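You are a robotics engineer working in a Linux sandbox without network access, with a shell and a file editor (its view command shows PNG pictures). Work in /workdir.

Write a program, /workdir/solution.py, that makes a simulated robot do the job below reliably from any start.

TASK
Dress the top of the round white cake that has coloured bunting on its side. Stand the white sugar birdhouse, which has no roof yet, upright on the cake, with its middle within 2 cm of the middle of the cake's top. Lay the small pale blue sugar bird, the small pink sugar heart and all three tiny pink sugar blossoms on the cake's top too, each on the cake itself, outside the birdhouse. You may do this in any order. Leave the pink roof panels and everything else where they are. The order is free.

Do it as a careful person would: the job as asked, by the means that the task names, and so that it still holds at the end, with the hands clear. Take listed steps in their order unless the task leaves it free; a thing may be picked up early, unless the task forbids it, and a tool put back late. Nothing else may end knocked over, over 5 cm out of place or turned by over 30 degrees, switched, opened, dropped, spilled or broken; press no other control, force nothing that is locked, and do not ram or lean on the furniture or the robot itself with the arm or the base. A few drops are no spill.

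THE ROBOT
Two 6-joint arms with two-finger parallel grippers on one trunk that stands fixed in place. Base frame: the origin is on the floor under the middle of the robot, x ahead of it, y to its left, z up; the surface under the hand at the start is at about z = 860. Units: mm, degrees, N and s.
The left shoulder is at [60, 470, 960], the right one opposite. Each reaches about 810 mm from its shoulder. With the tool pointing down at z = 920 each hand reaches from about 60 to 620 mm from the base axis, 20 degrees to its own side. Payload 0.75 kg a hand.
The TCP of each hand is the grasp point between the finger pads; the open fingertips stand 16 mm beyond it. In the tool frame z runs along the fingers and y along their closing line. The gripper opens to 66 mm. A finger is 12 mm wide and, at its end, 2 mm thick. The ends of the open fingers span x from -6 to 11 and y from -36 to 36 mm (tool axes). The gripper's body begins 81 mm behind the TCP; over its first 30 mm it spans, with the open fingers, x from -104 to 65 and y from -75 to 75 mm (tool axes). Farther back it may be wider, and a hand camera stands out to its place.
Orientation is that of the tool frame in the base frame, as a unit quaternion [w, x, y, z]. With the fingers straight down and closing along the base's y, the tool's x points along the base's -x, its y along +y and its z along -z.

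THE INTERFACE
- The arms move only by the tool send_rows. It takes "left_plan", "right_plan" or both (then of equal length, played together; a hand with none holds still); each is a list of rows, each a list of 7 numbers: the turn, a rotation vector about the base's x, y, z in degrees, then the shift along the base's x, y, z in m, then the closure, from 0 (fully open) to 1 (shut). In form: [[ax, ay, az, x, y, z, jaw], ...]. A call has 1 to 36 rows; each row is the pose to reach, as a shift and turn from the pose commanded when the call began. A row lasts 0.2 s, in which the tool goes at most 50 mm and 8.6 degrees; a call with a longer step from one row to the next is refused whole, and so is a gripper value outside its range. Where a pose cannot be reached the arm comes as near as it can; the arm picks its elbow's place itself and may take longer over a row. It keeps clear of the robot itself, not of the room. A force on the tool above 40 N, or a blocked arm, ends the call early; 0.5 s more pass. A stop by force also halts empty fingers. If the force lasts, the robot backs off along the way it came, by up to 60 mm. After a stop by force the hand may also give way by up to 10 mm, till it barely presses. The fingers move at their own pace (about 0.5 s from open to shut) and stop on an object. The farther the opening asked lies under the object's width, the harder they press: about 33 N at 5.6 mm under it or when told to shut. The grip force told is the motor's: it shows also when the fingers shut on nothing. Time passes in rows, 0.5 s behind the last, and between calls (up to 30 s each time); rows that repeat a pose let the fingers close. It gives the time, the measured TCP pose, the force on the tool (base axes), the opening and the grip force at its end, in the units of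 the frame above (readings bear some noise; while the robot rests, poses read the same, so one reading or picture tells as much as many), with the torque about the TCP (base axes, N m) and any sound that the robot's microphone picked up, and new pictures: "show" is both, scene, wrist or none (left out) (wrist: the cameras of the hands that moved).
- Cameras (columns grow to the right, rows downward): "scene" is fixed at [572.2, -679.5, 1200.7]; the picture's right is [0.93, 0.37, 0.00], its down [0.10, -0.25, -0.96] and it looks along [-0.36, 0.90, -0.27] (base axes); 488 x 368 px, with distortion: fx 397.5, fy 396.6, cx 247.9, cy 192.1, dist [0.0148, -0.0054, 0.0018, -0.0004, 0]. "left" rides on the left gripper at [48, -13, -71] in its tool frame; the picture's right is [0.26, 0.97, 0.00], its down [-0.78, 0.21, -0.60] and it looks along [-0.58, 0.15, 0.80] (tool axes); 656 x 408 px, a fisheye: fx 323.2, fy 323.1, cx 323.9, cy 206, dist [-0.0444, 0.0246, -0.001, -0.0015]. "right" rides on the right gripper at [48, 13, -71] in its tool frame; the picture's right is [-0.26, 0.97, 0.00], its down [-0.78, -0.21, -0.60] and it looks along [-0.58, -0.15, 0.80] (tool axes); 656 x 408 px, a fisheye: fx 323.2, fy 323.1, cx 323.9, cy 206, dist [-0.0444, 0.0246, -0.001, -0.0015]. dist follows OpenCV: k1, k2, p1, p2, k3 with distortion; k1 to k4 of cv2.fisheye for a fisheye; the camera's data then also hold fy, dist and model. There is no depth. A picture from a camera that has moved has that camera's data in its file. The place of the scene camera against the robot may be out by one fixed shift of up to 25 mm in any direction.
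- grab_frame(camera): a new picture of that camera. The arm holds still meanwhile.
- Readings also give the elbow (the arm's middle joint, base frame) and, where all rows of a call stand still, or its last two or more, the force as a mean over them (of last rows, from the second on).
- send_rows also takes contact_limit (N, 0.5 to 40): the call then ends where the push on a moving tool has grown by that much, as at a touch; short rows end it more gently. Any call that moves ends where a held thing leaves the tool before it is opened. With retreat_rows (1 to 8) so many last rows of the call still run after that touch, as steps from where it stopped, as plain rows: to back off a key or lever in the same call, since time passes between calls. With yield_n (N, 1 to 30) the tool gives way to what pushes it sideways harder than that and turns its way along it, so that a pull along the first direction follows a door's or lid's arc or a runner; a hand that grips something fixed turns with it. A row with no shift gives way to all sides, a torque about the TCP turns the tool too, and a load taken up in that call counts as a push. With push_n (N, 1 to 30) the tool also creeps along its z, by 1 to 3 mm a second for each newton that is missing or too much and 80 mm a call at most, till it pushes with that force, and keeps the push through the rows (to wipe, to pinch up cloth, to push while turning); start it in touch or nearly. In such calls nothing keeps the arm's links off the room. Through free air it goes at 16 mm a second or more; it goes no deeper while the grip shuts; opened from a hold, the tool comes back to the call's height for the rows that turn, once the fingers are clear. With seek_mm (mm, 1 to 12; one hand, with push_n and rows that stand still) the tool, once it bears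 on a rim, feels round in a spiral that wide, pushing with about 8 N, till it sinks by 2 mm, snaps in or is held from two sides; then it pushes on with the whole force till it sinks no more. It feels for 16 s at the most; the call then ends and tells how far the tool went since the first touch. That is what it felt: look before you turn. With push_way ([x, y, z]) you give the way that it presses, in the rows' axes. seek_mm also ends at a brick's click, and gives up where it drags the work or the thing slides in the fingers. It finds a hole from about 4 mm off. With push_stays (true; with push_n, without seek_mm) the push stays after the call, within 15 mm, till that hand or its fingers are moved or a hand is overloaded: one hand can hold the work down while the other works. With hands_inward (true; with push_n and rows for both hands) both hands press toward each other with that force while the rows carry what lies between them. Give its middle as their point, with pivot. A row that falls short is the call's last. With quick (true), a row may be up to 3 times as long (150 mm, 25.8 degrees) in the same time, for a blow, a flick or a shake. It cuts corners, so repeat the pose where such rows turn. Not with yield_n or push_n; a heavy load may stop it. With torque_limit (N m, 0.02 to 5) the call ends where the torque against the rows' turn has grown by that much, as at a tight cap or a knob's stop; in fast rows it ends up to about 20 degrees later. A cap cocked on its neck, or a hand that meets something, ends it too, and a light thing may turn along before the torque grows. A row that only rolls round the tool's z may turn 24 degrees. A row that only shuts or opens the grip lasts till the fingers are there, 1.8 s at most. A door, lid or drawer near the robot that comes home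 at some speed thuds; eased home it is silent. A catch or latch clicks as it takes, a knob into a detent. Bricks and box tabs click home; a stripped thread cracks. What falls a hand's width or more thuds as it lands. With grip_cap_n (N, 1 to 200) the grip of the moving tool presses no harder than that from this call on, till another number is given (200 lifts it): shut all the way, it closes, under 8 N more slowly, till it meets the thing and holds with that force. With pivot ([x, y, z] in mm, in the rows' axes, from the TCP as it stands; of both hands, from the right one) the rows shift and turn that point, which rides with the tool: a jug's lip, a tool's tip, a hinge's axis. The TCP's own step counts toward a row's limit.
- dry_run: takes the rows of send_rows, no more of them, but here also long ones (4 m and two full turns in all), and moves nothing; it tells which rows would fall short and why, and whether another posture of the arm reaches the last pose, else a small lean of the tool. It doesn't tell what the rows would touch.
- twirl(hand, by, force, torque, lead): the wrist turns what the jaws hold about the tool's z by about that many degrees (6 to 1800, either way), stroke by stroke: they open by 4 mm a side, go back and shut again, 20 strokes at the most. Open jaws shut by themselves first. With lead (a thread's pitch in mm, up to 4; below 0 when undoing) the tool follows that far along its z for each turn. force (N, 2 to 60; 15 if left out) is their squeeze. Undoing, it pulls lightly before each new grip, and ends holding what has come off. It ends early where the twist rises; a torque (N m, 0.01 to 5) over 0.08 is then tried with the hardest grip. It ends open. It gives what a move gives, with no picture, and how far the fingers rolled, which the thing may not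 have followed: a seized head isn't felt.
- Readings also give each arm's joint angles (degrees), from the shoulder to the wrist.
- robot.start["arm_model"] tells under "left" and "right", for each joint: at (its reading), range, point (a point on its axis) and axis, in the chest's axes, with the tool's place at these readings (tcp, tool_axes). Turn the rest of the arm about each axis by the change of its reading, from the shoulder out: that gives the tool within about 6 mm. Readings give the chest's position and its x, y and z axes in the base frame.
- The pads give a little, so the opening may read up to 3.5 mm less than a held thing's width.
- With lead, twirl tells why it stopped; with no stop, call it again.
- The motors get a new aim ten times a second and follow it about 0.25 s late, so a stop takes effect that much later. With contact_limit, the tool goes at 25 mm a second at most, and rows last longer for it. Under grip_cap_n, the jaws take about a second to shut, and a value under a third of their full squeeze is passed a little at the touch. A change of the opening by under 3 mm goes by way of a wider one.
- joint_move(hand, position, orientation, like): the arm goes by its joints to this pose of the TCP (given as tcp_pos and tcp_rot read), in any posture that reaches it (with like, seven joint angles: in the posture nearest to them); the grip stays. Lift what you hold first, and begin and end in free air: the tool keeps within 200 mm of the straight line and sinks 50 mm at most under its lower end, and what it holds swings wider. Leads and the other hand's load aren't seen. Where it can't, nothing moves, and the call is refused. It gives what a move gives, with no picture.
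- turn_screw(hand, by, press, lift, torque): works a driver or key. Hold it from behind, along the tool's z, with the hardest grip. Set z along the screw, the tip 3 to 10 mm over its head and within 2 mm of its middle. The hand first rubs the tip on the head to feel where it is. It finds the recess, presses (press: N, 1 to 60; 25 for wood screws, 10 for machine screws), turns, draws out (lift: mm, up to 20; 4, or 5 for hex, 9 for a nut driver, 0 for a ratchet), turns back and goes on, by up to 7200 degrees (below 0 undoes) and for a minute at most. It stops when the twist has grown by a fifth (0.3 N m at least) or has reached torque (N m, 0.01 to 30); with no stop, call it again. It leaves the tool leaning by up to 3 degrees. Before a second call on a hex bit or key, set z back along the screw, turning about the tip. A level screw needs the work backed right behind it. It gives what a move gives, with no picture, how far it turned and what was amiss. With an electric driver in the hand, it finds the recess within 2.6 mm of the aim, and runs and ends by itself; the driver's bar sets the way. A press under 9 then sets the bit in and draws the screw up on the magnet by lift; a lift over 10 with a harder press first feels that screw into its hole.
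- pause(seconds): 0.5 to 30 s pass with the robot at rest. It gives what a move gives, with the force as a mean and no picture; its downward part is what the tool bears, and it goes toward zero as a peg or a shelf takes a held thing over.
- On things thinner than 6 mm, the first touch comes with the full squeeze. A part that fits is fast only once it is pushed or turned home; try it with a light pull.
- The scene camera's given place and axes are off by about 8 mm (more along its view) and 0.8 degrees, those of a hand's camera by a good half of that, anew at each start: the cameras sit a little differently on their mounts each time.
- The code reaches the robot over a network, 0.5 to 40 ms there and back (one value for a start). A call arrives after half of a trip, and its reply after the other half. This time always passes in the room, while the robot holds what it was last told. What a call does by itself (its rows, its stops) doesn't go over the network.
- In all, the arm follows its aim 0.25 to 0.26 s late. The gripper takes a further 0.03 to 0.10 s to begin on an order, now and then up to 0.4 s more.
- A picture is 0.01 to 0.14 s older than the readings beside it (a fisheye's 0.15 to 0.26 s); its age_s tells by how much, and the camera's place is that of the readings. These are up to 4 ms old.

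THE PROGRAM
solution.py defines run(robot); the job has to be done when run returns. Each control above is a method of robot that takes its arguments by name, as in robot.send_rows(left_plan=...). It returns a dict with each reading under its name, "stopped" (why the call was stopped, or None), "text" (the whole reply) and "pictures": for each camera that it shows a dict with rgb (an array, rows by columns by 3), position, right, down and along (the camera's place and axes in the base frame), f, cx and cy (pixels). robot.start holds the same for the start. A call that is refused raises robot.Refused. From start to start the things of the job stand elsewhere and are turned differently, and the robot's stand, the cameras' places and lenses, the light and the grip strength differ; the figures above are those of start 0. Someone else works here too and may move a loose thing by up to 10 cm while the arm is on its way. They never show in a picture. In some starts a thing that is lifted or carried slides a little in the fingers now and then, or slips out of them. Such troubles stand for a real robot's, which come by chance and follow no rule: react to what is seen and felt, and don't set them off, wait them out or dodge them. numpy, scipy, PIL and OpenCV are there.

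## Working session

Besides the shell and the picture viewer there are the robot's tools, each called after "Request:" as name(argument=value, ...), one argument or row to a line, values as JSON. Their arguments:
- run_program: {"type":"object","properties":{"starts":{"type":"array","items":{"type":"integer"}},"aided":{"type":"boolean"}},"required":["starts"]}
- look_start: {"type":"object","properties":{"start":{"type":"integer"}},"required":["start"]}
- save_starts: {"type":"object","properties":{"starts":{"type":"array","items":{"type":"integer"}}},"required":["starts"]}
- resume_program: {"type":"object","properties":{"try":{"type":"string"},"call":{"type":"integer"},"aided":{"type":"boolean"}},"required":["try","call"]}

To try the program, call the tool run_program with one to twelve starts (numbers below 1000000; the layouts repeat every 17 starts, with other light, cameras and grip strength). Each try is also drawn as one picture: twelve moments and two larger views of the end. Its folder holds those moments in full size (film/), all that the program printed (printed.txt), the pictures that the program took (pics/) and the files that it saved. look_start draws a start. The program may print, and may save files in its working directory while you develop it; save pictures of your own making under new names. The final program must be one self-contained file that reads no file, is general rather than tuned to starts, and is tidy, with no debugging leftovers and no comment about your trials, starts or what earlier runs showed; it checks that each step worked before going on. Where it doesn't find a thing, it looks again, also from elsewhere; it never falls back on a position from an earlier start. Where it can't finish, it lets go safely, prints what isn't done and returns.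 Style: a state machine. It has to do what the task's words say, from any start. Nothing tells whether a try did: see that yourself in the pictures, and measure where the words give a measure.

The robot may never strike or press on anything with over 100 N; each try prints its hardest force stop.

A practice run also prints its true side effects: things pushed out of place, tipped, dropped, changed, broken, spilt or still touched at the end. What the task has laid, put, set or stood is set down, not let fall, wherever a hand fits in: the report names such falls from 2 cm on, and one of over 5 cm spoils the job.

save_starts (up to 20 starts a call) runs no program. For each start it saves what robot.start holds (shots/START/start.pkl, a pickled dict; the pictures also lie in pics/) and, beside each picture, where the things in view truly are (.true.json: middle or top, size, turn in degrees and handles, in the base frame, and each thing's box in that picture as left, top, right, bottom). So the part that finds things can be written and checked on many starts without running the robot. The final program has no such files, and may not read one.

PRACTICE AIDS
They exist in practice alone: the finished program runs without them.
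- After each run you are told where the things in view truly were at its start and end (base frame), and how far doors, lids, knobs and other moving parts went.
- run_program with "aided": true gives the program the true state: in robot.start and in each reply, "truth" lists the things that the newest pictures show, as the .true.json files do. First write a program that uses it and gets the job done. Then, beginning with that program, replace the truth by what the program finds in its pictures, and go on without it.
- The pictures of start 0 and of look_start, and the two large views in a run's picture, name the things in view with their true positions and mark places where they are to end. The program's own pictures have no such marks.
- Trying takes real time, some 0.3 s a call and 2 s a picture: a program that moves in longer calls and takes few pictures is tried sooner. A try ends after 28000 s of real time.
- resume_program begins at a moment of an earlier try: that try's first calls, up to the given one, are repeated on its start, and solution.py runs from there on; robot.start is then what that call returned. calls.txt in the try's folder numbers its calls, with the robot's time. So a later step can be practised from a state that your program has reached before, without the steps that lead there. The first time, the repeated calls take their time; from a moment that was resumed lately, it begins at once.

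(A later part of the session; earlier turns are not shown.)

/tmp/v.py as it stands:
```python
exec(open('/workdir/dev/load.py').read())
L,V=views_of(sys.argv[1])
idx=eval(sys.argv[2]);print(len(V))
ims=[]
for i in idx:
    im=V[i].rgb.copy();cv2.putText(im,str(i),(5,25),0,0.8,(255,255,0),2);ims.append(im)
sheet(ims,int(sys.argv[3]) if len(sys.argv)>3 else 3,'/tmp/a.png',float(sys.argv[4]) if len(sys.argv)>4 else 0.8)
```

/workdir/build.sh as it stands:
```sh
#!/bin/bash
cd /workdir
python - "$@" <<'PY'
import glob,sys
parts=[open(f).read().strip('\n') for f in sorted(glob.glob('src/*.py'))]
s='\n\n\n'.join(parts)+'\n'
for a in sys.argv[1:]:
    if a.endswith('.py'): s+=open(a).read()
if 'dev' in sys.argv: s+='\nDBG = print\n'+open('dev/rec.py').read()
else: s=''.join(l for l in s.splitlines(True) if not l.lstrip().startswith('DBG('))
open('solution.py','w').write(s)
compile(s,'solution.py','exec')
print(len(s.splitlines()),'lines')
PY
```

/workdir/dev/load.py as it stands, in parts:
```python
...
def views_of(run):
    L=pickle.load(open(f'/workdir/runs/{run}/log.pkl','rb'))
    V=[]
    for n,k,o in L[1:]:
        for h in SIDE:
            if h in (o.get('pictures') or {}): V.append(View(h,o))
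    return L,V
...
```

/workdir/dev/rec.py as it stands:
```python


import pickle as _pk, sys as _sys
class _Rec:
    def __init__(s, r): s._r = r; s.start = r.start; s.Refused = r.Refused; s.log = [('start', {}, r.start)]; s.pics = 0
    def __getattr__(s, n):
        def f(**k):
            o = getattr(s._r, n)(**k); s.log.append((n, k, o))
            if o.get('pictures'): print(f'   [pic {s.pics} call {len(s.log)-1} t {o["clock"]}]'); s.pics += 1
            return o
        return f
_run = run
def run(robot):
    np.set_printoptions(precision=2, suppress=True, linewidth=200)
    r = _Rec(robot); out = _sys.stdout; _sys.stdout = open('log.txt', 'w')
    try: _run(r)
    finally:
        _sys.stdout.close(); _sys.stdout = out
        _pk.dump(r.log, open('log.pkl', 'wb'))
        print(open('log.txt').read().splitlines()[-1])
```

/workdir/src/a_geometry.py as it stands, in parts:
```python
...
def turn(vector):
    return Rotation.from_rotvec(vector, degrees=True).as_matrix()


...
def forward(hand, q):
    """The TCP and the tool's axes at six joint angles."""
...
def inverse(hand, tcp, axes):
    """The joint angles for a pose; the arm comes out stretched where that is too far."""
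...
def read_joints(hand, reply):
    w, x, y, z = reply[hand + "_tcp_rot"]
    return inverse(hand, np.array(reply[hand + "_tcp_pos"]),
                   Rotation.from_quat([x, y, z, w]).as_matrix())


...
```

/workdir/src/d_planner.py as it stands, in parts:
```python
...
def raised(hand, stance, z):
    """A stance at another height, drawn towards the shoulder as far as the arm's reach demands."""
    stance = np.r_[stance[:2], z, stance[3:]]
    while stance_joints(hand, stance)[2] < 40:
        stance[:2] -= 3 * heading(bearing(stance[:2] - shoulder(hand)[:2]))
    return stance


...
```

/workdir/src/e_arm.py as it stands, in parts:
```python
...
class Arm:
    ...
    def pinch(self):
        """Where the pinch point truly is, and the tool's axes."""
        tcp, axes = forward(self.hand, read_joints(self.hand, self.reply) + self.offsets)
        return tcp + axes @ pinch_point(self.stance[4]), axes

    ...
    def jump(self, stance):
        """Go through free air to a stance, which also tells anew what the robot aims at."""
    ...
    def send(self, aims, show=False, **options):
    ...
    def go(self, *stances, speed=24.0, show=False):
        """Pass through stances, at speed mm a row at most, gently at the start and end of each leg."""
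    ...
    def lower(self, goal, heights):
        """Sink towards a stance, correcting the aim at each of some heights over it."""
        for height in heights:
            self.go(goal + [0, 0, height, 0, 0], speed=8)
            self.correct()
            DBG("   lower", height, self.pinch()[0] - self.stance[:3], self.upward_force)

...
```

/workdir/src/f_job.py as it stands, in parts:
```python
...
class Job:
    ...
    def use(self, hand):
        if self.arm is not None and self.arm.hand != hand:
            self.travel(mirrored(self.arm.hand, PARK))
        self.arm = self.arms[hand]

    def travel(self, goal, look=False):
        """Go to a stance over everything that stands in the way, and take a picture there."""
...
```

View /tmp/b.png

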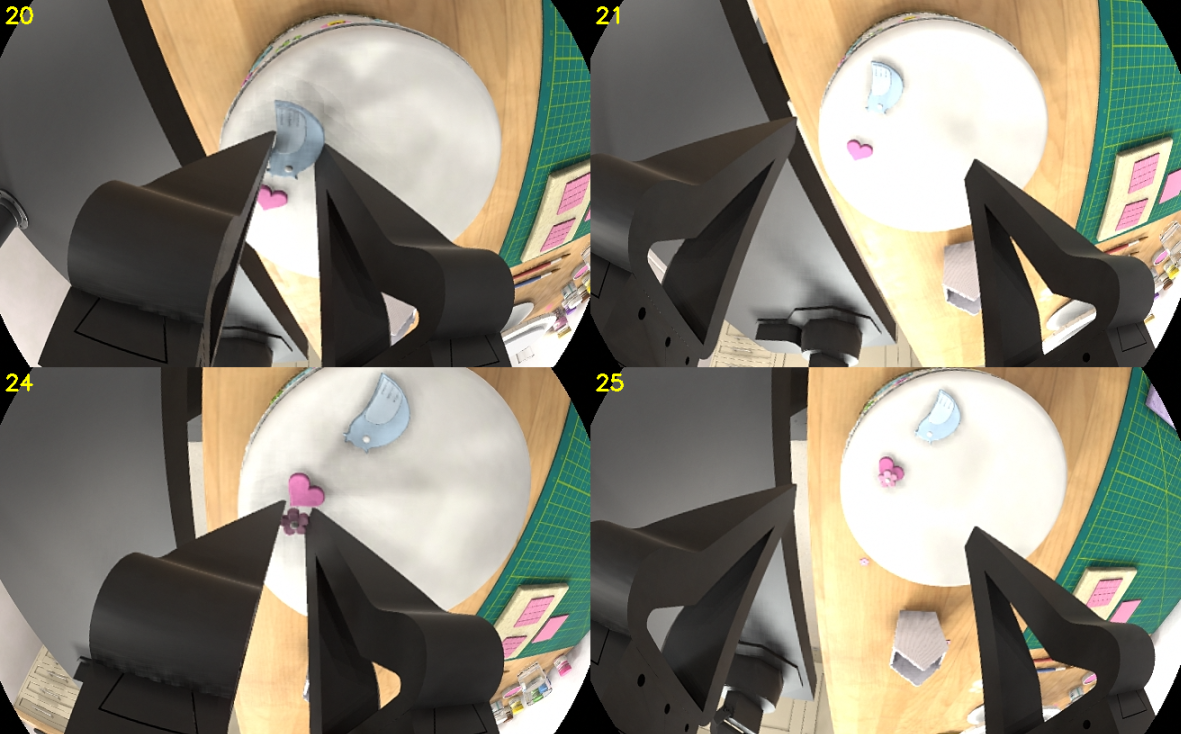

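View /tmp/a.png

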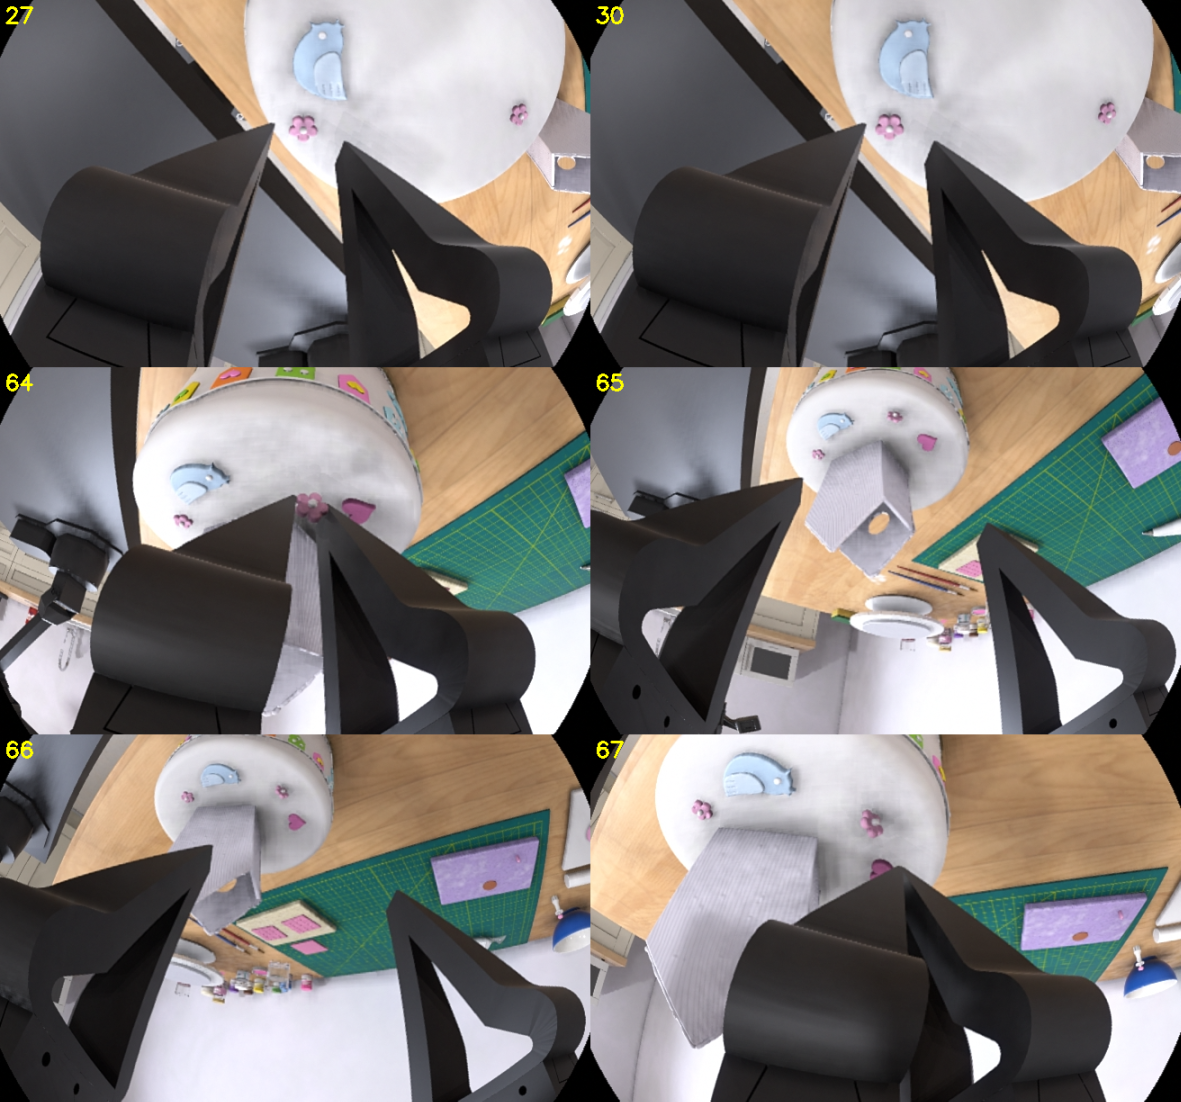

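```bash
cd /workdir && cat > /tmp/cmd.py <<'E'
exec(open('/workdir/dev/load.py').read())
def commanded(L,hand):
    out=[];p=A=None
    for n,k,o in L:
        if n=='joint_move' and k['hand']==hand:
            w,x,y,z=k['orientation'];p=np.array(k['position']);A=Rotation.from_quat([x,y,z,w]).as_matrix()
        elif n=='send_rows' and hand+'_plan' in k and p is not None:
            r=np.array(k[hand+'_plan'][-1]);p=p+1000*r[3:6];A=turn(r[:3])@A
            if o['stopped']: p,A=forward(hand,read_joints(hand,o))
        out.append(None if p is None else inverse(hand,p,A))
    return out
if __name__=='__main__':
    L,V=views_of(sys.argv[1]);hand=sys.argv[2];Q=commanded(L,hand)
    for i in range(int(sys.argv[3]),int(sys.argv[4])):
        n,k,o=L[i];q=read_joints(hand,o)
        print(i,len(k.get(hand+'_plan',[])),o['clock'],'tcp',np.array(o[hand+'_tcp_pos']),'cmd',forward(hand,Q[i])[0],'dq',q-Q[i],'F',np.array(o[hand+'_wrist_force']),o[hand+'_width'])
E
python /tmp/cmd.py 012_start7 left 147 162; python /tmp/cmd.py 012_start5 right 127 140
```

```text
147 6 316.7 tcp [278.5   3.7 992.6] cmd [ 276.99    6.15 1017.2 ] dq [-0.    3.21 -0.8   0.1   0.58  0.13] F [ 13.8 -28.1   7.6] 23.5
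148 2 318.4 tcp [277.4   3.3 986. ] cmd [ 276.12    5.54 1009.21] dq [-0.01  3.01 -0.73  0.08  0.48 -0.03] F [ 13.5 -25.9   5.8] 23.5
149 1 319.1 tcp [276.7   4.8 983.4] cmd [ 275.65    6.44 1007.05] dq [-0.02  3.12 -0.81  0.12  0.74 -0.08] F [ 13.3 -27.9   5.4] 23.5
150 1 319.8 tcp [276.8   5.1 981. ] cmd [ 275.6     6.45 1005.51] dq [-0.    3.12 -0.64  0.15  0.62  0.05] F [ 12.6 -27.1   6.2] 23.5
151 1 320.6 tcp [276.    5.7 980.2] cmd [ 275.5     6.27 1004.12] dq [-0.05  3.   -0.54  0.19  0.79  0.05] F [ 12.9 -26.    5.3] 23.5
152 1 321.5 tcp [276.6   4.8 978.9] cmd [ 275.88    5.71 1002.73] dq [-0.04  2.83 -0.28  0.18  0.38  0.11] F [ 12.5 -25.2   4.8] 23.5
153 1 322.2 tcp [276.3   4.4 978.4] cmd [ 275.91    5.65 1001.24] dq [-0.05  2.9  -0.6   0.07  0.63  0.1 ] F [ 12.2 -26.7   4.3] 23.5
154 1 322.9 tcp [276.    4.5 978.2] cmd [275.94   5.59 999.74] dq [-0.06  2.52 -0.2   0.04  0.27  0.08] F [ 11.  -24.1   7.1] 23.2
155 1 323.6 tcp [276.    4.5 978.2] cmd [275.97   5.52 998.18] dq [-0.1   2.4  -0.29  0.15  0.35  0.04] F [ 10.9 -25.2   6.7] 23.2
156 1 324.4 tcp [275.9   4.5 978.2] cmd [276.22   5.15 999.  ] dq [-0.12  1.92  0.69  0.15 -0.52  0.01] F [  7.6 -17.5   3.1] 23.4
157 6 326.9 tcp [276.3   4.6 983.1] cmd [276.22   5.15 999.  ] dq [-0.02  1.64  0.23  0.   -0.11  0.11] F [ 3.6 -7.3  1.3] 0.3
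158 2 327.8 tcp [276.3   4.6 983.1] cmd [276.22   5.15 999.  ] dq [-0.02  1.64  0.23  0.   -0.11  0.11] F [ 3.4 -7.6  0.1] 0.3
159 3 330.0 tcp [276.9   4.9 983.2] cmd [276.22   5.15 999.  ] dq [-0.08  1.61  0.26  0.35 -0.15  0.06] F [-1.   3.1 -1.4] 23.9
160 2 330.9 tcp [276.3   5.6 997.4] cmd [ 276.42    4.71 1013.73] dq [-0.11  1.08  1.28  0.36 -0.63 -0.09] F [-5.7 12.5 -8. ] 23.9
161 0 331.7 tcp [275.8   5.7 999.2] cmd [ 276.75    4.51 1005.69] dq [-0.08  0.29  0.75  0.1  -0.17  0.03] F [-9.7 21.5 -7. ] 23.9
127 15 279.4 tcp [ 379.3 -257.4  900.6] cmd [ 377.4  -256.84  899.89] dq [-0.12  0.08 -0.26 -0.25  0.07  0.3 ] F [3.5 0.7 7.1] 24.6
128 2 280.8 tcp [ 378.9 -257.3  892.4] cmd [ 377.58 -257.11  891.85] dq [-0.    0.11 -0.27 -0.3   0.18  0.45] F [3.9 1.1 5.9] 24.6
129 1 281.5 tcp [ 377.1 -257.6  885. ] cmd [ 375.73 -257.04  884.77] dq [-0.07  0.19 -0.33 -0.25  0.3   0.1 ] F [3.1 2.3 6.6] 24.6
130 1 282.3 tcp [ 376.  -258.   881.5] cmd [ 374.93 -256.77  881.14] dq [-0.09  0.17 -0.33 -0.33  0.49  0.07] F [3.1 1.2 6.5] 24.6
131 1 283.0 tcp [ 376.1 -257.4  878.8] cmd [ 374.76 -256.23  878.29] dq [-0.05  0.18 -0.37 -0.46  0.49 -0.  ] F [4.2 0.7 6.1] 24.6
132 1 283.7 tcp [ 375.9 -257.   876.5] cmd [ 374.53 -256.04  876.56] dq [-0.03  0.26 -0.36 -0.46  0.4   0.06] F [2.7 1.1 6.3] 24.6
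133 1 284.4 tcp [ 376.  -256.8  875.4] cmd [ 374.5  -256.01  875.06] dq [-0.02  0.25 -0.44 -0.46  0.49 -0.01] F [3.5 2.1 7.2] 24.6
134 1 285.1 tcp [ 376.1 -256.7  875.3] cmd [ 374.47 -255.98  873.56] dq [-0.02  0.12 -0.57 -0.46  0.75 -0.01] F [ 4.2  1.1 13.6] 24.6
135 1 285.9 tcp [ 376.  -256.9  875.4] cmd [ 375.78 -255.1   879.37] dq [-0.13  0.72 -0.18 -0.24  0.29 -0.32] F [0.9 0.2 3.9] 24.7
136 6 288.8 tcp [ 376.4 -256.8  875.4] cmd [ 375.78 -255.1   879.37] dq [-0.2   0.72 -0.18 -0.13  0.17 -0.04] F [1.5 1.2 2.4] 0.0
137 2 289.7 tcp [ 376.4 -256.8  875.4] cmd [ 375.78 -255.1   879.37] dq [-0.2   0.72 -0.18 -0.13  0.17 -0.04] F [1.8 0.2 2.2] 0.0
138 3 291.0 tcp [ 375.5 -256.   875.6] cmd [ 375.78 -255.1   879.37] dq [-0.15  0.7  -0.21  0.17  0.29 -0.17] F [2.2 0.3 3.8] 24.9
139 13 294.2 tcp [ 375.1 -258.8  990.5] cmd [ 376.86 -257.1  1008.38] dq [-0.02  1.8   1.13 -0.08 -0.41  0.02] F [-0.3 -1.1 -9.4] 24.9
```

```bash
cd /workdir && python /tmp/v.py 012_start5 "[27,28]" 2 1.0; cat dev/exp_house.py; ls dev; grep -h -E 'close|width' runs/012_start*/log.txt | awk '/close/{f=$3} /width/{print $2,$3,f}' | sort -n | awk '{printf "%s | ", $0}'
```

```text
94

class Job(Job):
    rounds = 0
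    def choose(self):
        print("   house", self.scene.house and (self.scene.house.place, self.scene.house.yaw, self.scene.house.support))
        self.rounds += 1
        if self.scene.house is None:
            if self.rounds < 11 and self.lookouts: return self.search
            return self.finish
        if self.rounds > 8: return self.finish
        self.thing = self.scene.house
        self.grasp = self.planner.plan(self.thing)
        return self.approach if self.grasp else self.finish
    def lay(self):
        self.set_down(self.grasp.stance)
        return self.verify
ba.py
exp_house.py
fing.py
fitkin.py
geo.py
kin.py
lab.py
lab_head.py
load.py
rec.py
test_cal.py
trace.py
0.0 10.6 14.6 | 0.0 9.7 17.8 | 0.0 9.9 1.8 | 0.0 9.9 12.6 | 0.3 18.5 0.1 | 0.3 9.9 11.8 | 9.0 10.5 16.5 | 9.0 10.6 16.9 | 9.1 10.0 12.9 | 9.1 10.3 15.7 | 9.1 10.5 17.0 | 9.2 10.4 11.2 | 9.2 10.4 12.6 | 9.2 10.4 16.3 | 9.2 10.5 13.0 | 9.2 10.5 17.6 | 9.2 10.6 14.1 | 9.2 10.6 17.3 | 9.2 9.8 17.1 | 9.2 9.8 18.0 | 9.3 10.2 12.8 | 9.3 10.3 11.3 | 9.3 10.5 11.9 | 9.3 10.6 14.5 | 9.4 10.0 16.6 | 9.4 10.3 12.1 | 9.4 10.5 11.4 | 9.4 10.5 12.3 | 9.4 10.6 15.0 | 9.4 10.6 15.3 | 9.4 9.8 12.0 | 9.4 9.8 15.5 | 9.4 9.9 11.8 | 9.5 10.3 11.2 | 9.5 10.4 14.4 | 9.5 10.6 11.1 | 9.5 10.6 11.5 | 9.5 10.8 12.9 | 9.5 11.0 11.1 | 9.5 9.7 19.5 | 9.5 9.9 13.8 | 9.5 9.9 17.1 | 9.6 10.2 13.7 | 9.6 10.4 13.3 | 9.6 10.5 14.1 | 9.6 9.9 17.1 | 12.5 12.8 10.6 | 12.5 13.3 10.1 | 12.8 12.7 10.4 | 12.8 13.6 11.2 | 12.9 13.5 9.5 | 13.0 12.8 11.3 | 13.1 11.9 9.4 | 13.1 12.8 10.8 | 13.2 13.3 10.2 | 13.4 13.5 9.8 | 13.5 12.7 9.4 | 13.5 12.9 9.7 | 16.3 21.7 12.6 | 16.4 18.6 11.7 | 16.6 18.8 9.4 | 16.7 19.9 9.9 | 16.9 18.3 10.7 | 16.9 18.5 10.6 | 16.9 18.5 11.5 | 16.9 18.7 9.9 | 16.9 20.5 10.3 | 17.1 18.4 12.1 | 17.1 19.0 12.1 | 45.2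 45.0 10.8 | 45.2 45.0 11.3 | 45.3 45.0 10.1 | 45.4 45.0 10.0 | 45.4 45.0 10.4 | 45.4 45.0 11.5 | 45.4 45.0 9.7 | 45.5 45.0 10.1 | 45.5 45.0 10.9 | 45.6 45.0 10.2 | 45.6 45.0 9.8 | 45.6 45.0 9.9 | 
```

View /tmp/a.png

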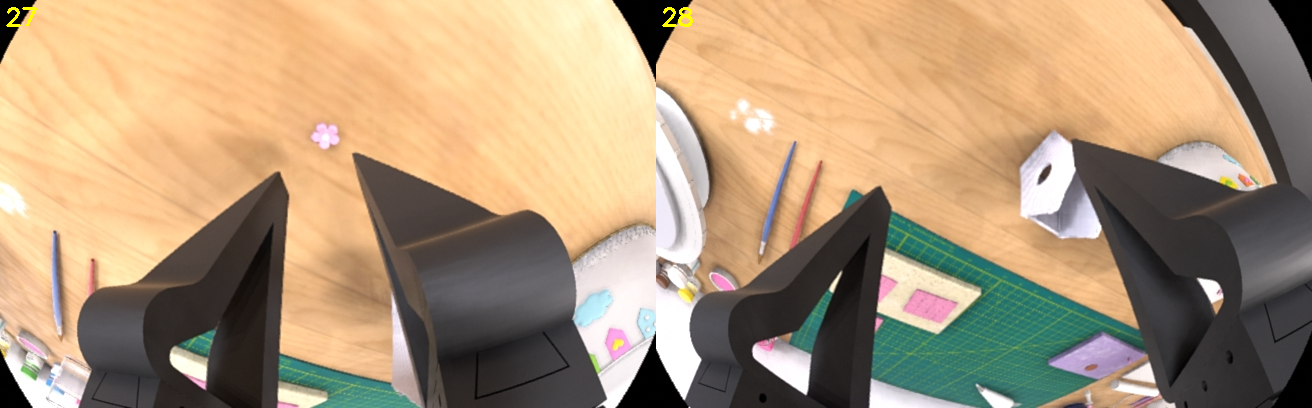

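```bash
cd /workdir && grep -n -E -B16 -A4 'width 0.3 18.5' runs/012_start*/log.txt | cut -c1-200; sed -n '290,336p' runs/012_start7/log.txt | grep -v 'house fit'| cut -c1-300; for s in 2 3 15 13 17 23 25; do echo == $s; grep -n -E '^[a-z_]+: |^(nudge|recover|inspect|search)|hard to' runs/012_start$s/log.txt | cut -c1-170; done
```

```text
runs/012_start23/log.txt-26-   [pic 10 call 19 t 92.8]
runs/012_start23/log.txt-27-   house fit [  95.09 -154.01    0.  ] -1 116 0.8
runs/012_start23/log.txt-28-align bird [ 466.  113.  977. -120.    8.]
runs/012_start23/log.txt-29-   [pic 11 call 22 t 99.2]
runs/012_start23/log.txt-30-   house fit [  95.08 -157.27    0.  ] 1 37 0.29
runs/012_start23/log.txt-31-   moved [-0.58 -0.2   0.  ] [ 474.58   82.64  860.   -120.      8.  ] Grasp  1.3 gap 22.7
runs/012_start23/log.txt-32-take bird [ 475.   83.  882. -120.    8.]
runs/012_start23/log.txt-33-   lower 14 [-0.14  0.39 -1.77] 5.8
runs/012_start23/log.txt-34-   lower 9 [-0.69 -0.31 -0.37] 6.0
runs/012_start23/log.txt-35-   lower 6 [-1.97 -0.21 -4.98] 5.0
runs/012_start23/log.txt-36-   lower 3.5 [-1.97 -0.21 -2.68] -1.0
runs/012_start23/log.txt-37-   touch 862.0 [-0.56 -0.66  0.21] -0.4
runs/012_start23/log.txt-38-   touch 860.5 [-0.09 -1.    1.59] 5.0
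runs/012_start23/log.txt-39-   eased 864.8 [ 0.37 -0.64 -1.01] -3.1
runs/012_start23/log.txt-40-   close 0.3 0.0 2.4
runs/012_start23/log.txt-41-   close 0.3 0.1 3.8
runs/012_start23/log.txt:42:   width 0.3 18.5 [ 0.34 -0.57  3.9 ]
runs/012_start23/log.txt-43-take: the fingers missed the bird
runs/012_start23/log.txt-44-recover bird [ 475.   83.  865. -120.    8.]
runs/012_start23/log.txt-45-   [pic 12 call 35 t 116.7]
runs/012_start23/log.txt-46-   house fit [  94.63 -152.03    0.  ] 0 116 0.85
align blossom [ 211.  -53. 1068.   40.   38.]
   [pic 44 call 219 t 459.9]
   moved [-0.58  0.2   0.  ] [269.66  -2.02 960.    40.    31.  ] Grasp  7.8 gap 7.9
take blossom [270.  -2. 982.  40.  31.]
   lower 14 [1.41 0.11 1.59] 6.6
   lower 9 [ 0.72 -0.51  0.82] 6.3
   lower 6 [0.1  0.   0.68] 6.9
   lower 3.5 [ 0.53 -0.38  0.88] 3.7
   touch 962.0 [-0.4  -0.82 -0.56] 6.5
   touch 960.5 [-0.57 -0.83  0.15] 5.9
   touch 959.0 [-0.61 -0.35  0.16] 11.2
   touch 957.5 [-0.51 -0.26  1.64] 11.5
   touch 956.0 [-0.53 -0.13  3.03] 12.6
   eased 959.6 [-0.63 -0.13 -0.46] 5.0
   close 0.0 18.3 0.3
   close 0.0 17.8 1.8
   width 0.0 9.7 [ 0.51 -1.22 -0.97]
take: the fingers missed the blossom
recover blossom [270.  -2. 960.  40.  31.]
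   [pic 45 call 235 t 478.6]
choose blossom [ 247.  -21. 1118.   40.   31.]
   pieces [('heart', [362.0, 37.0, 960.0], 1), ('blossom', [410.0, -115.0, 860.0], 1), ('blossom', [364.0, -46.0, 960.0], 1), ('blossom', [271.0, 1.0, 960.0], 1), ('bird', [294.0, 19.0, 960.0], 1)] house [338.77  -9.36 960.  ] cake [336.74  -3.8  860.  ]
approach blossom [ 247.  -21. 1118.   40.   31.]
   [pic 46 call 236 t 482.2]
align blossom [ 221.  -41. 1068.   40.   31.]
   [pic 47 call 238 t 489.0]
   moved [-1.06 -0.48  0.  ] [274.55   1.1  960.    40.    38.  ] Grasp  12.0 gap 2.8
take blossom [276.   2. 982.  40.  38.]
   lower 14 [-0.68  0.92 -0.68] 5.8
   lower 9 [-0.69  0.32 -0.51] 6.6
   lower 6 [-0.74 -0.19 -0.56] 6.4
   lower 3.5 [-0.37  0.57 -0.03] 6.0
   touch 962.0 [ 0.01  1.24 -0.2 ] 7.1
   touch 960.5 [0.24 0.93 0.11] 6.0
   touch 959.0 [ 0.    0.4  -0.06] 5.9
   touch 957.5 [0.32 0.78 1.44] 8.5
   touch 956.0 [0.32 0.91 2.75] 11.6
   eased 958.9 [ 0.32  0.71 -0.2 ] 3.2
   close 0.0 2.0 0.0
   close 0.0 1.8 0.5
   width 0.0 9.9 [ 0.81 -0.08 -1.16]
take: the fingers missed the blossom
recover blossom [275.   1. 959.  40.  38.]
== 2
169:search blossom [ 359.  -56. 1022.   40.    0.]
174:search blossom [ 372.  -86. 1060.  109.    8.]
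179:search blossom [ 297.  -78. 1060.   59.    8.]
254:inspect birdhouse [ 297.  -78. 1068.   59.    8.]
259:inspect birdhouse [ 373.   84. 1068. -109.    8.]
== 3
245:inspect birdhouse [ 304.  -26. 1068.   61.    8.]
250:inspect birdhouse [ 355.  -65. 1068.  111.    8.]
255:inspect birdhouse [ 372.  139. 1068. -105.    8.]
== 15
176:nudge bird [351. 109. 882. -90.  15.]
265:inspect birdhouse [ 256.  -15. 1068.    9.    8.]
270:inspect birdhouse [ 374.   83. 1068. -109.    8.]
275:inspect birdhouse [ 373.  -87. 1068.  109.    8.]
== 13
199:search birdhouse [ 253.  -18. 1068.    9.    8.]
204:search birdhouse [ 372.   81. 1068. -109.    8.]
209:search birdhouse [ 296.   74. 1068.  -59.    8.]
214:search birdhouse [ 253.   11. 1068.   -9.    8.]
219:search birdhouse [ 253.  -18. 1068.    9.    8.]
224:search birdhouse [ 371.  -89. 1068.  109.    8.]
266:inspect blossom [ 257.  -21. 1068.  -20.   15.]
271:inspect blossom [ 369.   84. 1068. -109.    8.]
276:inspect blossom [ 369.  -86. 1068.  109.    8.]
== 17
240:inspect birdhouse [ 256.  -15. 1068.    9.    8.]
245:inspect birdhouse [ 374.   84. 1068. -109.    8.]
== 23
43:take: the fingers missed the bird
44:recover bird [ 475.   83.  865. -120.    8.]
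278:approach: the blossom or the birdhouse has been moved
279:recover blossom [ 382. -115. 1068.   80.   38.]
284:inspect blossom [ 376. -154. 1128.   80.   38.]
289:inspect blossom [ 297.   78. 1068.  -59.    8.]
== 25
351:search birdhouse [ 252.  -16. 1068.    9.    8.]
356:search birdhouse [ 370.   83. 1068. -109.    8.]
361:inspect birdhouse [ 370.  -87. 1068.  109.    8.]
```

```bash
cd /workdir && python /tmp/cmd.py 012_start23 left 19 35;  sed -n '262,290p' runs/012_start23/log.txt | cut -c1-300; grep -l push_n -r runs/*/solution.py | head -3
```

```text
19 32 92.8 tcp [461.6 112.4 997.9] cmd [ 460.51  109.44 1004.84] dq [ 0.17  0.19  0.93  0.44 -0.35 -0.22] F [-22.3  16.7  -7.4] 66.0
20 3 94.8 tcp [461.1 111.6 998.1] cmd [ 460.51  109.44 1004.84] dq [ 0.16  0.22  0.87  0.19 -0.34 -0.11] F [-11.4   8.9  -2.6] 31.9
21 2 95.7 tcp [453.   99.1 998.1] cmd [ 452.82   96.4  1004.76] dq [ 0.21  0.16  0.98  0.07 -0.2   0.22] F [-21.9  16.7  -9.2] 31.9
22 15 99.2 tcp [471.4  82.7 901.4] cmd [471.44  80.27 906.24] dq [ 0.22  0.24  0.49 -0.08 -0.09  0.15] F [-4.1  4.3  2.9] 31.9
23 2 101.0 tcp [471.3  82.3 894.7] cmd [470.74  79.96 898.08] dq [ 0.18  0.41 -0.15  0.13  0.37 -0.11] F [ 3.1 -1.9  5.8] 31.9
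24 1 101.8 tcp [470.8  81.6 891.1] cmd [470.81  79.65 894.2 ] dq [ 0.08  0.51 -0.41  0.23  0.65 -0.13] F [ 3.8 -0.6  6. ] 31.9
25 1 102.5 tcp [469.7  81.7 883.6] cmd [471.23  79.79 891.46] dq [ 0.04  0.46  0.63  0.03 -0.2   0.09] F [ 6.9 -5.8  5. ] 31.9
26 1 103.2 tcp [469.7  81.7 883.4] cmd [472.3   79.9  891.93] dq [-0.01  0.39  0.9  -0.05 -0.27  0.18] F [-13.8   9.9  -1. ] 31.9
27 1 104.0 tcp [471.   81.3 884.7] cmd [473.41  80.04 892.01] dq [-0.07  0.44  0.55  0.04 -0.04  0.19] F [-13.8  10.9  -0.4] 31.9
28 1 104.7 tcp [471.5  81.  884.6] cmd [473.45  80.02 890.51] dq [-0.04  0.43  0.31  0.    0.09  0.04] F [ 1.4 -0.9  5. ] 31.9
29 1 105.5 tcp [471.9  81.3 886.2] cmd [474.87  80.37 900.44] dq [-0.16  1.23  0.38  0.13 -0.04  0.05] F [-15.8  11.6  -3.1] 31.9
30 6 108.2 tcp [471.9  81.3 886.5] cmd [474.87  80.37 900.44] dq [-0.16  1.22  0.34  0.14  0.01  0.04] F [ 9.7 -7.7  2.4] 0.3
31 2 109.1 tcp [471.9  81.4 886.4] cmd [474.87  80.37 900.44] dq [-0.1   1.13  0.54 -0.02 -0.15  0.15] F [ 8.6 -7.6  3.8] 0.3
32 3 110.4 tcp [472.4  81.6 887.2] cmd [474.87  80.37 900.44] dq [-0.13  1.1   0.42  0.2  -0.1   0.07] F [-5.   3.4 -1.6] 32.0
33 13 113.8 tcp [455.5 100.6 999.7] cmd [ 454.75  101.41 1028.36] dq [-0.15  2.43  1.06  0.39 -0.41  0.02] F [-1.5  1.9 -8. ] 32.0
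34 0 114.5 tcp [455.  100.3 997.4] cmd [ 452.73   98.32 1011.7 ] dq [ 0.22  1.34  0.29  0.26 -0.01 -0.14] F [ 14.5 -10.5   7.2] 32.0
   touch 999.0 [-0.9   1.16 -3.51] 6.6
   touch 997.0 [-1.15  0.9  -4.7 ] 6.6
   touch 995.0 [-1.32  0.76 -7.51] 5.5
   touch 993.0 [-1.19  0.86 -5.72] 3.5
   touch 991.0 [-0.89  1.3  -4.31] 6.3
   eased 994.2 [-0.62  0.38 -7.4 ] -6.3
verify birdhouse [ 331.  -16. 1083.   50.   15.]
   [pic 37 call 206 t 404.2]
   house fit [ -4.56  -0.93 100.  ] 50 12 0.46
   [pic 38 call 207 t 408.4]
   house fit [  0.64   2.59 100.  ] 53 49 0.77
choose birdhouse [ 253.  -12. 1068.    9.    8.]
   pieces [('blossom', [328.0, 49.0, 960.0], 1), ('heart', [368.0, 45.0, 960.0], 1), ('blossom', [375.0, -28.0, 960.0], 0), ('bird', [298.0, 19.0, 960.0], 1)] house [342.52   3.55 960.  ] cake [341.88   0.96 860.  ]
approach blossom [ 253.  -12. 1068.    9.    8.]
   [pic 39 call 208 t 415.3]
   house fit [ -2.06   0.51 100.  ] 54 33 0.67
approach: the blossom or the birdhouse has been moved
recover blossom [ 382. -115. 1068.   80.   38.]
   [pic 40 call 211 t 419.5]
   house fit [ -2.95   5.27 100.  ] 49 39 0.71
choose blossom [ 376. -154. 1128.   80.   38.]
   pieces [('blossom', [331.0, 49.0, 960.0], 1), ('heart', [372.0, 45.0, 960.0], 1), ('bird', [301.0, 19.0, 960.0], 1), ('blossom', [367.0, -44.0, 960.0], 1), ('blossom', [387.0, -19.0, 960.0], 1)] house [342.03   6.44 960.  ] cake [344.98   1.17 860.  ]
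inspect blossom [ 376. -154. 1128.   80.   38.]
   [pic 41 call 213 t 430.4]
   house fit [  0.88  -0.81 100.  ] 49 46 0.79
choose blossom [ 297.   78. 1068.  -59.    8.]
   pieces [('blossom', [365.0, -42.0, 960.0], 1), ('blossom', [384.0, -17.0, 960.0], 1), ('bird', [298.0, 21.0, 960.0], 1), ('blossom', [327.0, 51.0, 960.0], 1), ('heart', [367.0, 47.0, 960.0], 1)] house [343.41   2.52 960.  ] cake [342.53   3.33 860.  ]
inspect blossom [ 297.   78. 1068.  -59.    8.]
finish blossom [ 297.   78. 1068.  -59.    8.]
```

```bash
cd /workdir && cat > dev/exp_push.py <<'E'

class Job(Job):
    def choose(self):
        self.use("left"); arm = self.arm
        def rep(tag, text=False):
            print("  ", tag, (arm.pinch()[0] - st[:3]), arm.reply["left_wrist_force"], arm.opening, arm.reply["left_grasp_force"], arm.reply["clock"])
            if text: print(arm.reply["text"][:700])
        first = True
        for st, n in (((300, 250, 860, -40, 0), 1), ((475, 83, 860, -120, 8), 1), ((300, 0, 960, -140, 0), 1), ((400, 200, 860, -40, 21), 2),
                      ((300, 250, 860, -40, 0), 3), ((475, 83, 860, -120, 8), 3), ((300, 0, 960, -140, 0), 3)):
            st = np.array(st, float); print("stance", st, n)
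            arm.aimed_opening = 24
            self.travel(raised("left", st, st[2] + 22))
            arm.lower(st, (14, 9, 6))
            for k in range(3):
                arm.send([arm.aim] * 5, push_n=n, push_way=[0, 0, -1]); rep("push", first); first = False
            arm.send([arm.aim] * 2); rep("plain")
            arm.aimed_opening = 0
            arm.send([arm.aim] * 8, push_n=n, push_way=[0, 0, -1], grip_cap_n=6); rep("closed", True)
            arm.aimed_opening = 24
            arm.go(st + [0, 0, 30, 0, 0], speed=8); rep("up30")
            arm.go(st + [0, 0, 20, 0, 0], speed=8); rep("down20")
            arm.go(st + [0, 0, 50, 0, 0], speed=8)
            arm.jump(arm.stance)
            arm.go(st + [0, 0, 20, 0, 0], speed=8); rep("jumped, down20")
        return self.finish
E
./build.sh dev dev/exp_push.py
```

```text
1537 lines
```

Request:
run_program(
  starts=[9],
)

```text
start 9: the program ran to its end; ended at 263 s after 122 calls; force stops 0; side effects: none; picture: runs/013_start9/film.png
truly, at the start (base frame, mm): sugar bird middle [438.0, 194.0, 862.0], turned 88.0 degrees; display cake top top [390.0, 0.0, 960.0], turned -90.0 degrees; sugar blossom middle [402.0, -278.0, 862.0], turned -72.0 degrees; sugar blossom middle [505.0, 139.0, 862.0], turned -20.0 degrees; sugar heart middle [376.0, 179.0, 861.0], turned -33.0 degrees; sugar birdhouse middle [547.0, -99.0, 905.0], turned 0.0 degrees; display cake middle [390.0, 0.0, 910.0], turned -90.0 degrees
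truly, at the end (base frame, mm): sugar bird middle [438.0, 194.0, 862.0], turned 88.0 degrees; display cake top top [399.0, -6.0, 960.0], turned -86.0 degrees; sugar blossom middle [505.0, 139.0, 862.0], turned -20.0 degrees; sugar heart middle [376.0, 179.0, 861.0], turned -33.0 degrees; sugar birdhouse middle [547.0, -99.0, 905.0], turned 0.0 degrees
truly, parts that move: turntable plate turns from 0 (shut) to 360 (open) degrees: -0 at the start, -0 to -0 on the way, -0 at the end
Not done, or not seen done: bird, heart, blossom, blossom, blossom, birdhouse
```

```bash
cd /workdir && grep -v -E 'house fit|\[pic' runs/013_start9/log.txt | cut -c1-260 | awk 'NR<45 || !/^(left|right|clock|chest|Readings)/' | head -170
```

```text
survey None None
agreement [np.int64(411), np.int64(439)] {'left': array([-0.84,  0.08,  0.06,  1.94,  1.12, -1.46]), 'right': array([ 1.16, -0.07,  0.32, -2.68, -1.15,  0.95])}
choose None None
stance [300. 250. 860. -40.   0.] 1
   lower 14 [-1.11 -0.99  0.75] 5.8
   lower 9 [-0.63 -1.34 -0.  ] 6.4
   lower 6 [ 0.15 -0.5   0.35] 5.5
   push [0.02 0.07 4.36] [0.6, -1.3, 5.4] 24.0 0.0 96.0
clock: 96.0
left_tcp_pos: [306.8, 243.4, 881.2]
left_tcp_rot: [0.005, 0.339, 0.941, -0.017]
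left_wrist_force: [0.6, -1.3, 5.4]
left_mean force: [0.22, -1.36, 5.71]
left_torque: [0.2, 0.27, 0.0]
left_width: 24.0
left_grasp_force: 0.0
left_joint angles: [41.6, 5.0, 0.0, 120.2, 1.9, 53.6, 0.8]
left_elbow: [125.4, 411.8, 1253.6]
right_tcp_pos: [196.9, -426.0, 1120.1]
right_tcp_rot: [0.001, -0.004, 1.0, 0.021]
right_wrist_force: [-4.2, -2.2, -4.2]
right_mean force: [-3.71, -1.97, -4.71]
right_torque: [0.03, -0.21, 0.02]
right_width: 66.1
right_grasp_force: 0.0
right_joint angles: [14.6, -39.4, 0.0, 111.9, 2.4, 106.9, 14.7]
right_elbow: [-80.8, -507.2, 1229.8]
left joints allow a turn about the to
   push [ 0.69 -0.26  2.36] [1.0, 0.0, 6.0] 24.0 0.1 97.5
   push [ 1.08 -0.    0.15] [1.5, -0.9, 5.9] 24.0 0.0 99.0
   plain [0.98 0.1  0.05] [-0.1, -0.3, 7.7] 24.0 0.0 100.0
   closed [ 0.85  0.11 -0.04] [0.0, -0.3, 7.3] 0.4 0.1 103.3
clock: 103.3
left_tcp_pos: [307.7, 243.5, 876.8]
left_tcp_rot: [0.005, 0.337, 0.941, -0.017]
left_wrist_force: [0.0, -0.3, 7.3]
left_mean force: [0.02, 0.29, 6.36]
left_torque: [0.09, 0.1, 0.01]
left_width: 0.4
left_grasp_force: 0.1
left_joint angles: [41.6, 5.5, 0.0, 120.5, 1.9, 52.8, 1.0]
left_elbow: [124.7, 410.6, 1253.5]
right_tcp_pos: [197.1, -425.8, 1120.4]
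right_tcp_rot: [0.0, -0.004, 1.0, 0.021]
   up30 [ 1.51  0.55 24.51] [1.4, -1.5, -8.9] 24.3 0.1 104.6
   down20 [ 0.74  1.11 14.74] [0.7, -0.2, 6.3] 24.3 0.1 105.5
   jumped, down20 [-0.16 -0.11 20.33] [1.2, -0.3, 6.0] 24.3 0.0 109.3
stance [ 475.   83.  860. -120.    8.] 1
   lower 14 [-0.77 -0.06 -2.16] 4.2
   lower 9 [-0.62 -0.29 -3.27] 5.2
   lower 6 [-0.83 -0.49 -2.77] 4.5
   push [-0.46 -0.66 -0.2 ] [10.1, -9.8, 9.2] 24.1 0.1 122.1
   push [-0.68 -0.68 -0.12] [-2.9, 3.1, 3.3] 24.0 0.1 123.7
   push [-0.38 -0.81 -0.24] [4.4, -4.7, 10.1] 23.7 0.1 125.2
   plain [-0.38 -0.81 -0.24] [4.5, -3.5, 9.8] 23.7 0.1 126.1
   closed [-1.15  0.38 -0.18] [12.0, -8.8, 11.5] 0.0 16.9 129.6
   up30 [-0.88  0.1  20.41] [0.0, 0.0, -7.2] 23.6 0.0 131.0
   down20 [ 0.55  0.02 14.41] [15.8, -13.1, 1.9] 23.6 0.0 132.0
   jumped, down20 [ 0.1  -0.17 18.29] [5.1, -4.2, 4.8] 23.6 0.0 135.8
stance [ 300.    0.  960. -140.    0.] 1
   lower 14 [-0.01 -1.05 -7.54] 4.1
   lower 9 [-0.86 -0.55 -5.72] 5.2
   lower 6 [-1.   -0.62 -2.3 ] -1.7
   push [-0.91 -0.59  1.41] [11.9, -23.4, 4.9] 23.6 0.1 143.9
   push [-0.89 -0.44 -1.61] [12.4, -24.0, 6.4] 23.6 0.1 145.4
   push [-0.85 -0.55 -1.77] [11.1, -21.9, 6.3] 23.9 0.1 147.0
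   plain [-0.85 -0.45 -1.77] [9.6, -21.0, 6.5] 24.0 0.0 147.9
   closed [-1.47  0.14 -8.74] [7.8, -13.5, 1.9] 0.0 0.1 151.2
   up30 [-0.66 -0.15 17.9 ] [-9.8, 18.3, -5.5] 24.1 0.1 152.5
   down20 [-0.8   0.21  4.45] [9.9, -19.9, 4.7] 24.1 0.1 153.4
   jumped, down20 [-0.42 -0.26 13.41] [14.0, -27.0, 5.2] 24.1 0.1 157.4
stance [400. 200. 860. -40.  21.] 2
   lower 14 [0.48 0.97 0.38] 5.9
   lower 9 [0.61 0.8  0.58] 5.3
   lower 6 [ 0.7  0.5 -0. ] 6.5
   push [ 0.07  0.56 -0.41] [1.9, -1.2, 5.7] 24.1 0.1 170.2
   push [ 0.17  0.55 -0.41] [-0.3, 0.1, 8.5] 24.1 0.4 171.7
   push [ 0.17  0.55 -0.41] [0.5, -0.1, 8.1] 24.1 0.1 173.2
   plain [ 0.17  0.55 -0.41] [0.5, 0.6, 7.4] 24.1 0.6 174.1
   closed [ 0.05 -0.01 -0.31] [-0.1, 2.1, 3.6] 0.2 0.3 177.7
   up30 [ 0.06  0.35 25.67] [0.6, -1.5, -9.1] 24.0 0.1 179.0
   down20 [ 0.42  0.   16.28] [2.2, 0.4, 6.0] 24.0 0.0 179.9
   jumped, down20 [-0.77 -0.26 20.29] [1.7, -1.2, 6.1] 24.0 0.1 183.7
stance [300. 250. 860. -40.   0.] 3
   lower 14 [-1.56 -0.79  1.21] 5.3
   lower 9 [-0.54 -1.16 -0.19] 6.0
   lower 6 [ 0.28  0.01 -0.21] 5.0
   push [ 0.64 -0.26 -0.02] [1.1, -0.4, 8.3] 24.0 0.0 194.0
   push [ 0.64 -0.26 -0.02] [2.2, -1.2, 6.8] 24.0 0.1 195.6
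   push [ 0.64 -0.26 -0.02] [1.2, 0.3, 6.1] 24.0 0.1 197.1
   plain [ 0.64 -0.26 -0.02] [1.4, -0.4, 6.5] 24.0 0.1 198.0
   closed [-0.84 -1.19  0.06] [1.6, -4.6, 12.6] 0.0 12.2 201.6
   up30 [-0.09 -0.6  25.21] [0.5, -0.6, -9.4] 24.2 0.0 202.9
   down20 [-0.12  0.11 14.81] [0.6, 0.2, 4.6] 24.2 0.0 203.8
   jumped, down20 [-0.42  0.13 20.69] [0.9, -0.6, 5.0] 24.2 0.1 207.6
stance [ 475.   83.  860. -120.    8.] 3
   lower 14 [-0.96 -0.05 -2.3 ] 4.9
   lower 9 [-0.44 -0.54 -1.5 ] 3.7
   lower 6 [-0.53 -0.19 -1.37] 5.0
   push [ 0.31 -1.02 -0.32] [15.2, -12.0, 13.0] 24.3 1.2 220.4
   push [-0.1  -0.78 -0.2 ] [-11.6, 10.2, 1.5] 23.9 0.1 221.9
   push [ 0.44 -1.01 -0.3 ] [9.9, -7.6, 13.6] 24.5 1.3 223.5
   plain [ 0.3  -0.99 -0.3 ] [9.2, -7.7, 12.4] 24.3 1.3 224.4
   closed [-0.3  -0.35 -0.18] [-4.0, 3.8, 6.0] 0.0 9.9 228.1
   up30 [-0.5  -0.27 19.44] [17.4, -14.5, -1.7] 24.2 0.1 229.4
   down20 [-1.36  0.56  7.67] [8.3, -7.4, -1.2] 24.2 0.0 230.4
   jumped, down20 [-1.17 -0.5  16.91] [4.6, -4.6, 4.4] 24.2 0.0 234.2
stance [ 300.    0.  960. -140.    0.] 3
   lower 14 [-0.64 -0.76 -0.82] 6.3
   lower 9 [ 0.07 -0.61 -0.09] 5.7
   lower 6 [-0.33  0.48 -7.5 ] 5.6
   push [-0.16  0.18 -1.89] [10.7, -19.2, 8.9] 23.5 0.1 242.1
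   push [-0.11  0.13 -2.  ] [10.4, -18.4, 9.8] 23.5 0.0 243.6
   push [-0.2   0.13 -1.9 ] [8.9, -17.2, 8.4] 23.7 0.2 245.1
   plain [-0.2   0.13 -1.9 ] [9.0, -16.2, 6.7] 23.8 0.1 246.0
   closed [ -1.76   1.05 -24.28] [9.5, -17.3, 6.3] 0.0 21.7 249.2
   up30 [-1.43  0.37 -0.45] [-9.3, 16.2, -6.4] 24.1 0.1 250.5
   down20 [ -1.63   0.46 -10.  ] [9.8, -19.6, 3.9] 24.1 0.1 251.4
   jumped, down20 [-0.67 -0.77 13.33] [13.7, -26.6, 5.7] 24.1 0.1 255.4
finish None [ 300.    0.  980. -140.    0.]
Not done, or not seen done: bird, heart, blossom, blossom, blossom, birdhouse
```

```bash
cd /workdir && sed -n '133,140p' runs/012_start5/calls.txt | cut -c1-200; cat > solution.py <<'E'
from PIL import Image
def run(robot):
    r = robot.send_rows(right_plan=[[0,0,0,0,0,0,1]]*6, grip_cap_n=12.0, show="wrist")
    print(r["right_width"], r["right_grasp_force"], r["right_tcp_pos"])
E
```

```text
133 284.4 s send_rows
134 285.1 s send_rows
135 285.9 s send_rows
136 288.8 s send_rows
137 289.7 s send_rows
138 291.0 s send_rows
139 294.2 s send_rows
140 294.9 s joint_move
```

Request:
resume_program(
  try="012_start5",
  call=135,
)

```text
start 5: the program ran to its end; ended at 289 s after 1 calls; force stops 0; side effects: blossom is still touched; picture: runs/014_start5/film.png
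truly, at the start (base frame, mm): sugar bird middle [441.0, 184.0, 862.0], turned 24.0 degrees; display cake top top [340.0, 0.0, 960.0], turned -90.0 degrees; sugar blossom middle [372.0, -265.0, 862.0], turned -46.0 degrees; sugar blossom middle [364.0, -200.0, 862.0], turned -43.0 degrees; sugar heart middle [384.0, 134.0, 861.0], turned -142.0 degrees; sugar birdhouse middle [401.0, -160.0, 905.0], turned 0.0 degrees; display cake middle [340.0, 0.0, 910.0], turned -90.0 degrees
truly, at the end (base frame, mm): sugar bird middle [311.0, 37.0, 962.0], turned -76.0 degrees; display cake top top [340.0, 0.0, 960.0], turned -90.0 degrees; sugar blossom middle [373.0, -266.0, 862.0], turned -47.0 degrees; sugar blossom middle [381.0, -20.0, 962.0], turned -48.0 degrees; sugar heart middle [288.0, 1.0, 961.0], turned -124.0 degrees; sugar birdhouse middle [401.0, -160.0, 905.0], turned 0.0 degrees; display cake middle [340.0, 0.0, 910.0], turned -90.0 degrees; sugar roof panel middle [648.0, -237.0, 877.0], turned -93.0 degrees; drying pad middle [645.0, -195.0, 869.0], turned -87.0 degrees; sugar roof panel middle [642.0, -153.0, 877.0], turned -84.0 degrees; dusting brush middle [640.0, -345.0, 865.0], turned 1.0 degrees; glue brush middle [635.0, -385.0, 865.0], turned -2.0 degrees; cake turntable middle [655.0, -585.0, 888.0], turned -90.0 degrees
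truly, parts that move: turntable plate turns from 0 (shut) to 360 (open) degrees: -0 at the start, -0 to -0 on the way, -0 at the end
9.6 14.7 [376.7, -257.3, 875.5]
```

```bash
cd /workdir && python - <<'E'
exec(open('/workdir/dev/load.py').read())
L,V=views_of('013_start9')
n=0
for i,(nm,k,o) in enumerate(L):
    if 'push_n' in k:
        t=[x for x in o['text'].splitlines() if not x.startswith(('left_','right_','clock','chest'))]
        n+=1
        if n in(1,2,3,4,17,18,20): print(i,k['push_n'],t, [x for x in o if not x.startswith(('left_','right_'))])
E
```

```text
24 1 ["left joints allow a turn about the tool's z of: [170.0, -170.0]"] ['stopped', 'text', 'clock', "left joints allow a turn about the tool's z of", 'chest position', 'chest axes', 'pictures']
25 1 ["left joints allow a turn about the tool's z of: [170.0, -170.0]"] ['stopped', 'text', 'clock', "left joints allow a turn about the tool's z of", 'chest position', 'chest axes', 'pictures']
26 1 ["left joints allow a turn about the tool's z of: [170.0, -170.0]"] ['stopped', 'text', 'clock', "left joints allow a turn about the tool's z of", 'chest position', 'chest axes', 'pictures']
28 1 ["left joints allow a turn about the tool's z of: [170.0, -170.0]"] ['stopped', 'text', 'clock', "left joints allow a turn about the tool's z of", 'chest position', 'chest axes', 'pictures']
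83 3 ["left joints allow a turn about the tool's z of: [170.0, -170.0]"] ['stopped', 'text', 'clock', "left joints allow a turn about the tool's z of", 'chest position', 'chest axes', 'pictures']
84 3 ["left joints allow a turn about the tool's z of: [170.0, -170.0]"] ['stopped', 'text', 'clock', "left joints allow a turn about the tool's z of", 'chest position', 'chest axes', 'pictures']
87 3 ["left joints allow a turn about the tool's z of: [170.0, -170.0]"] ['stopped', 'text', 'clock', "left joints allow a turn about the tool's z of", 'chest position', 'chest axes', 'pictures']
```

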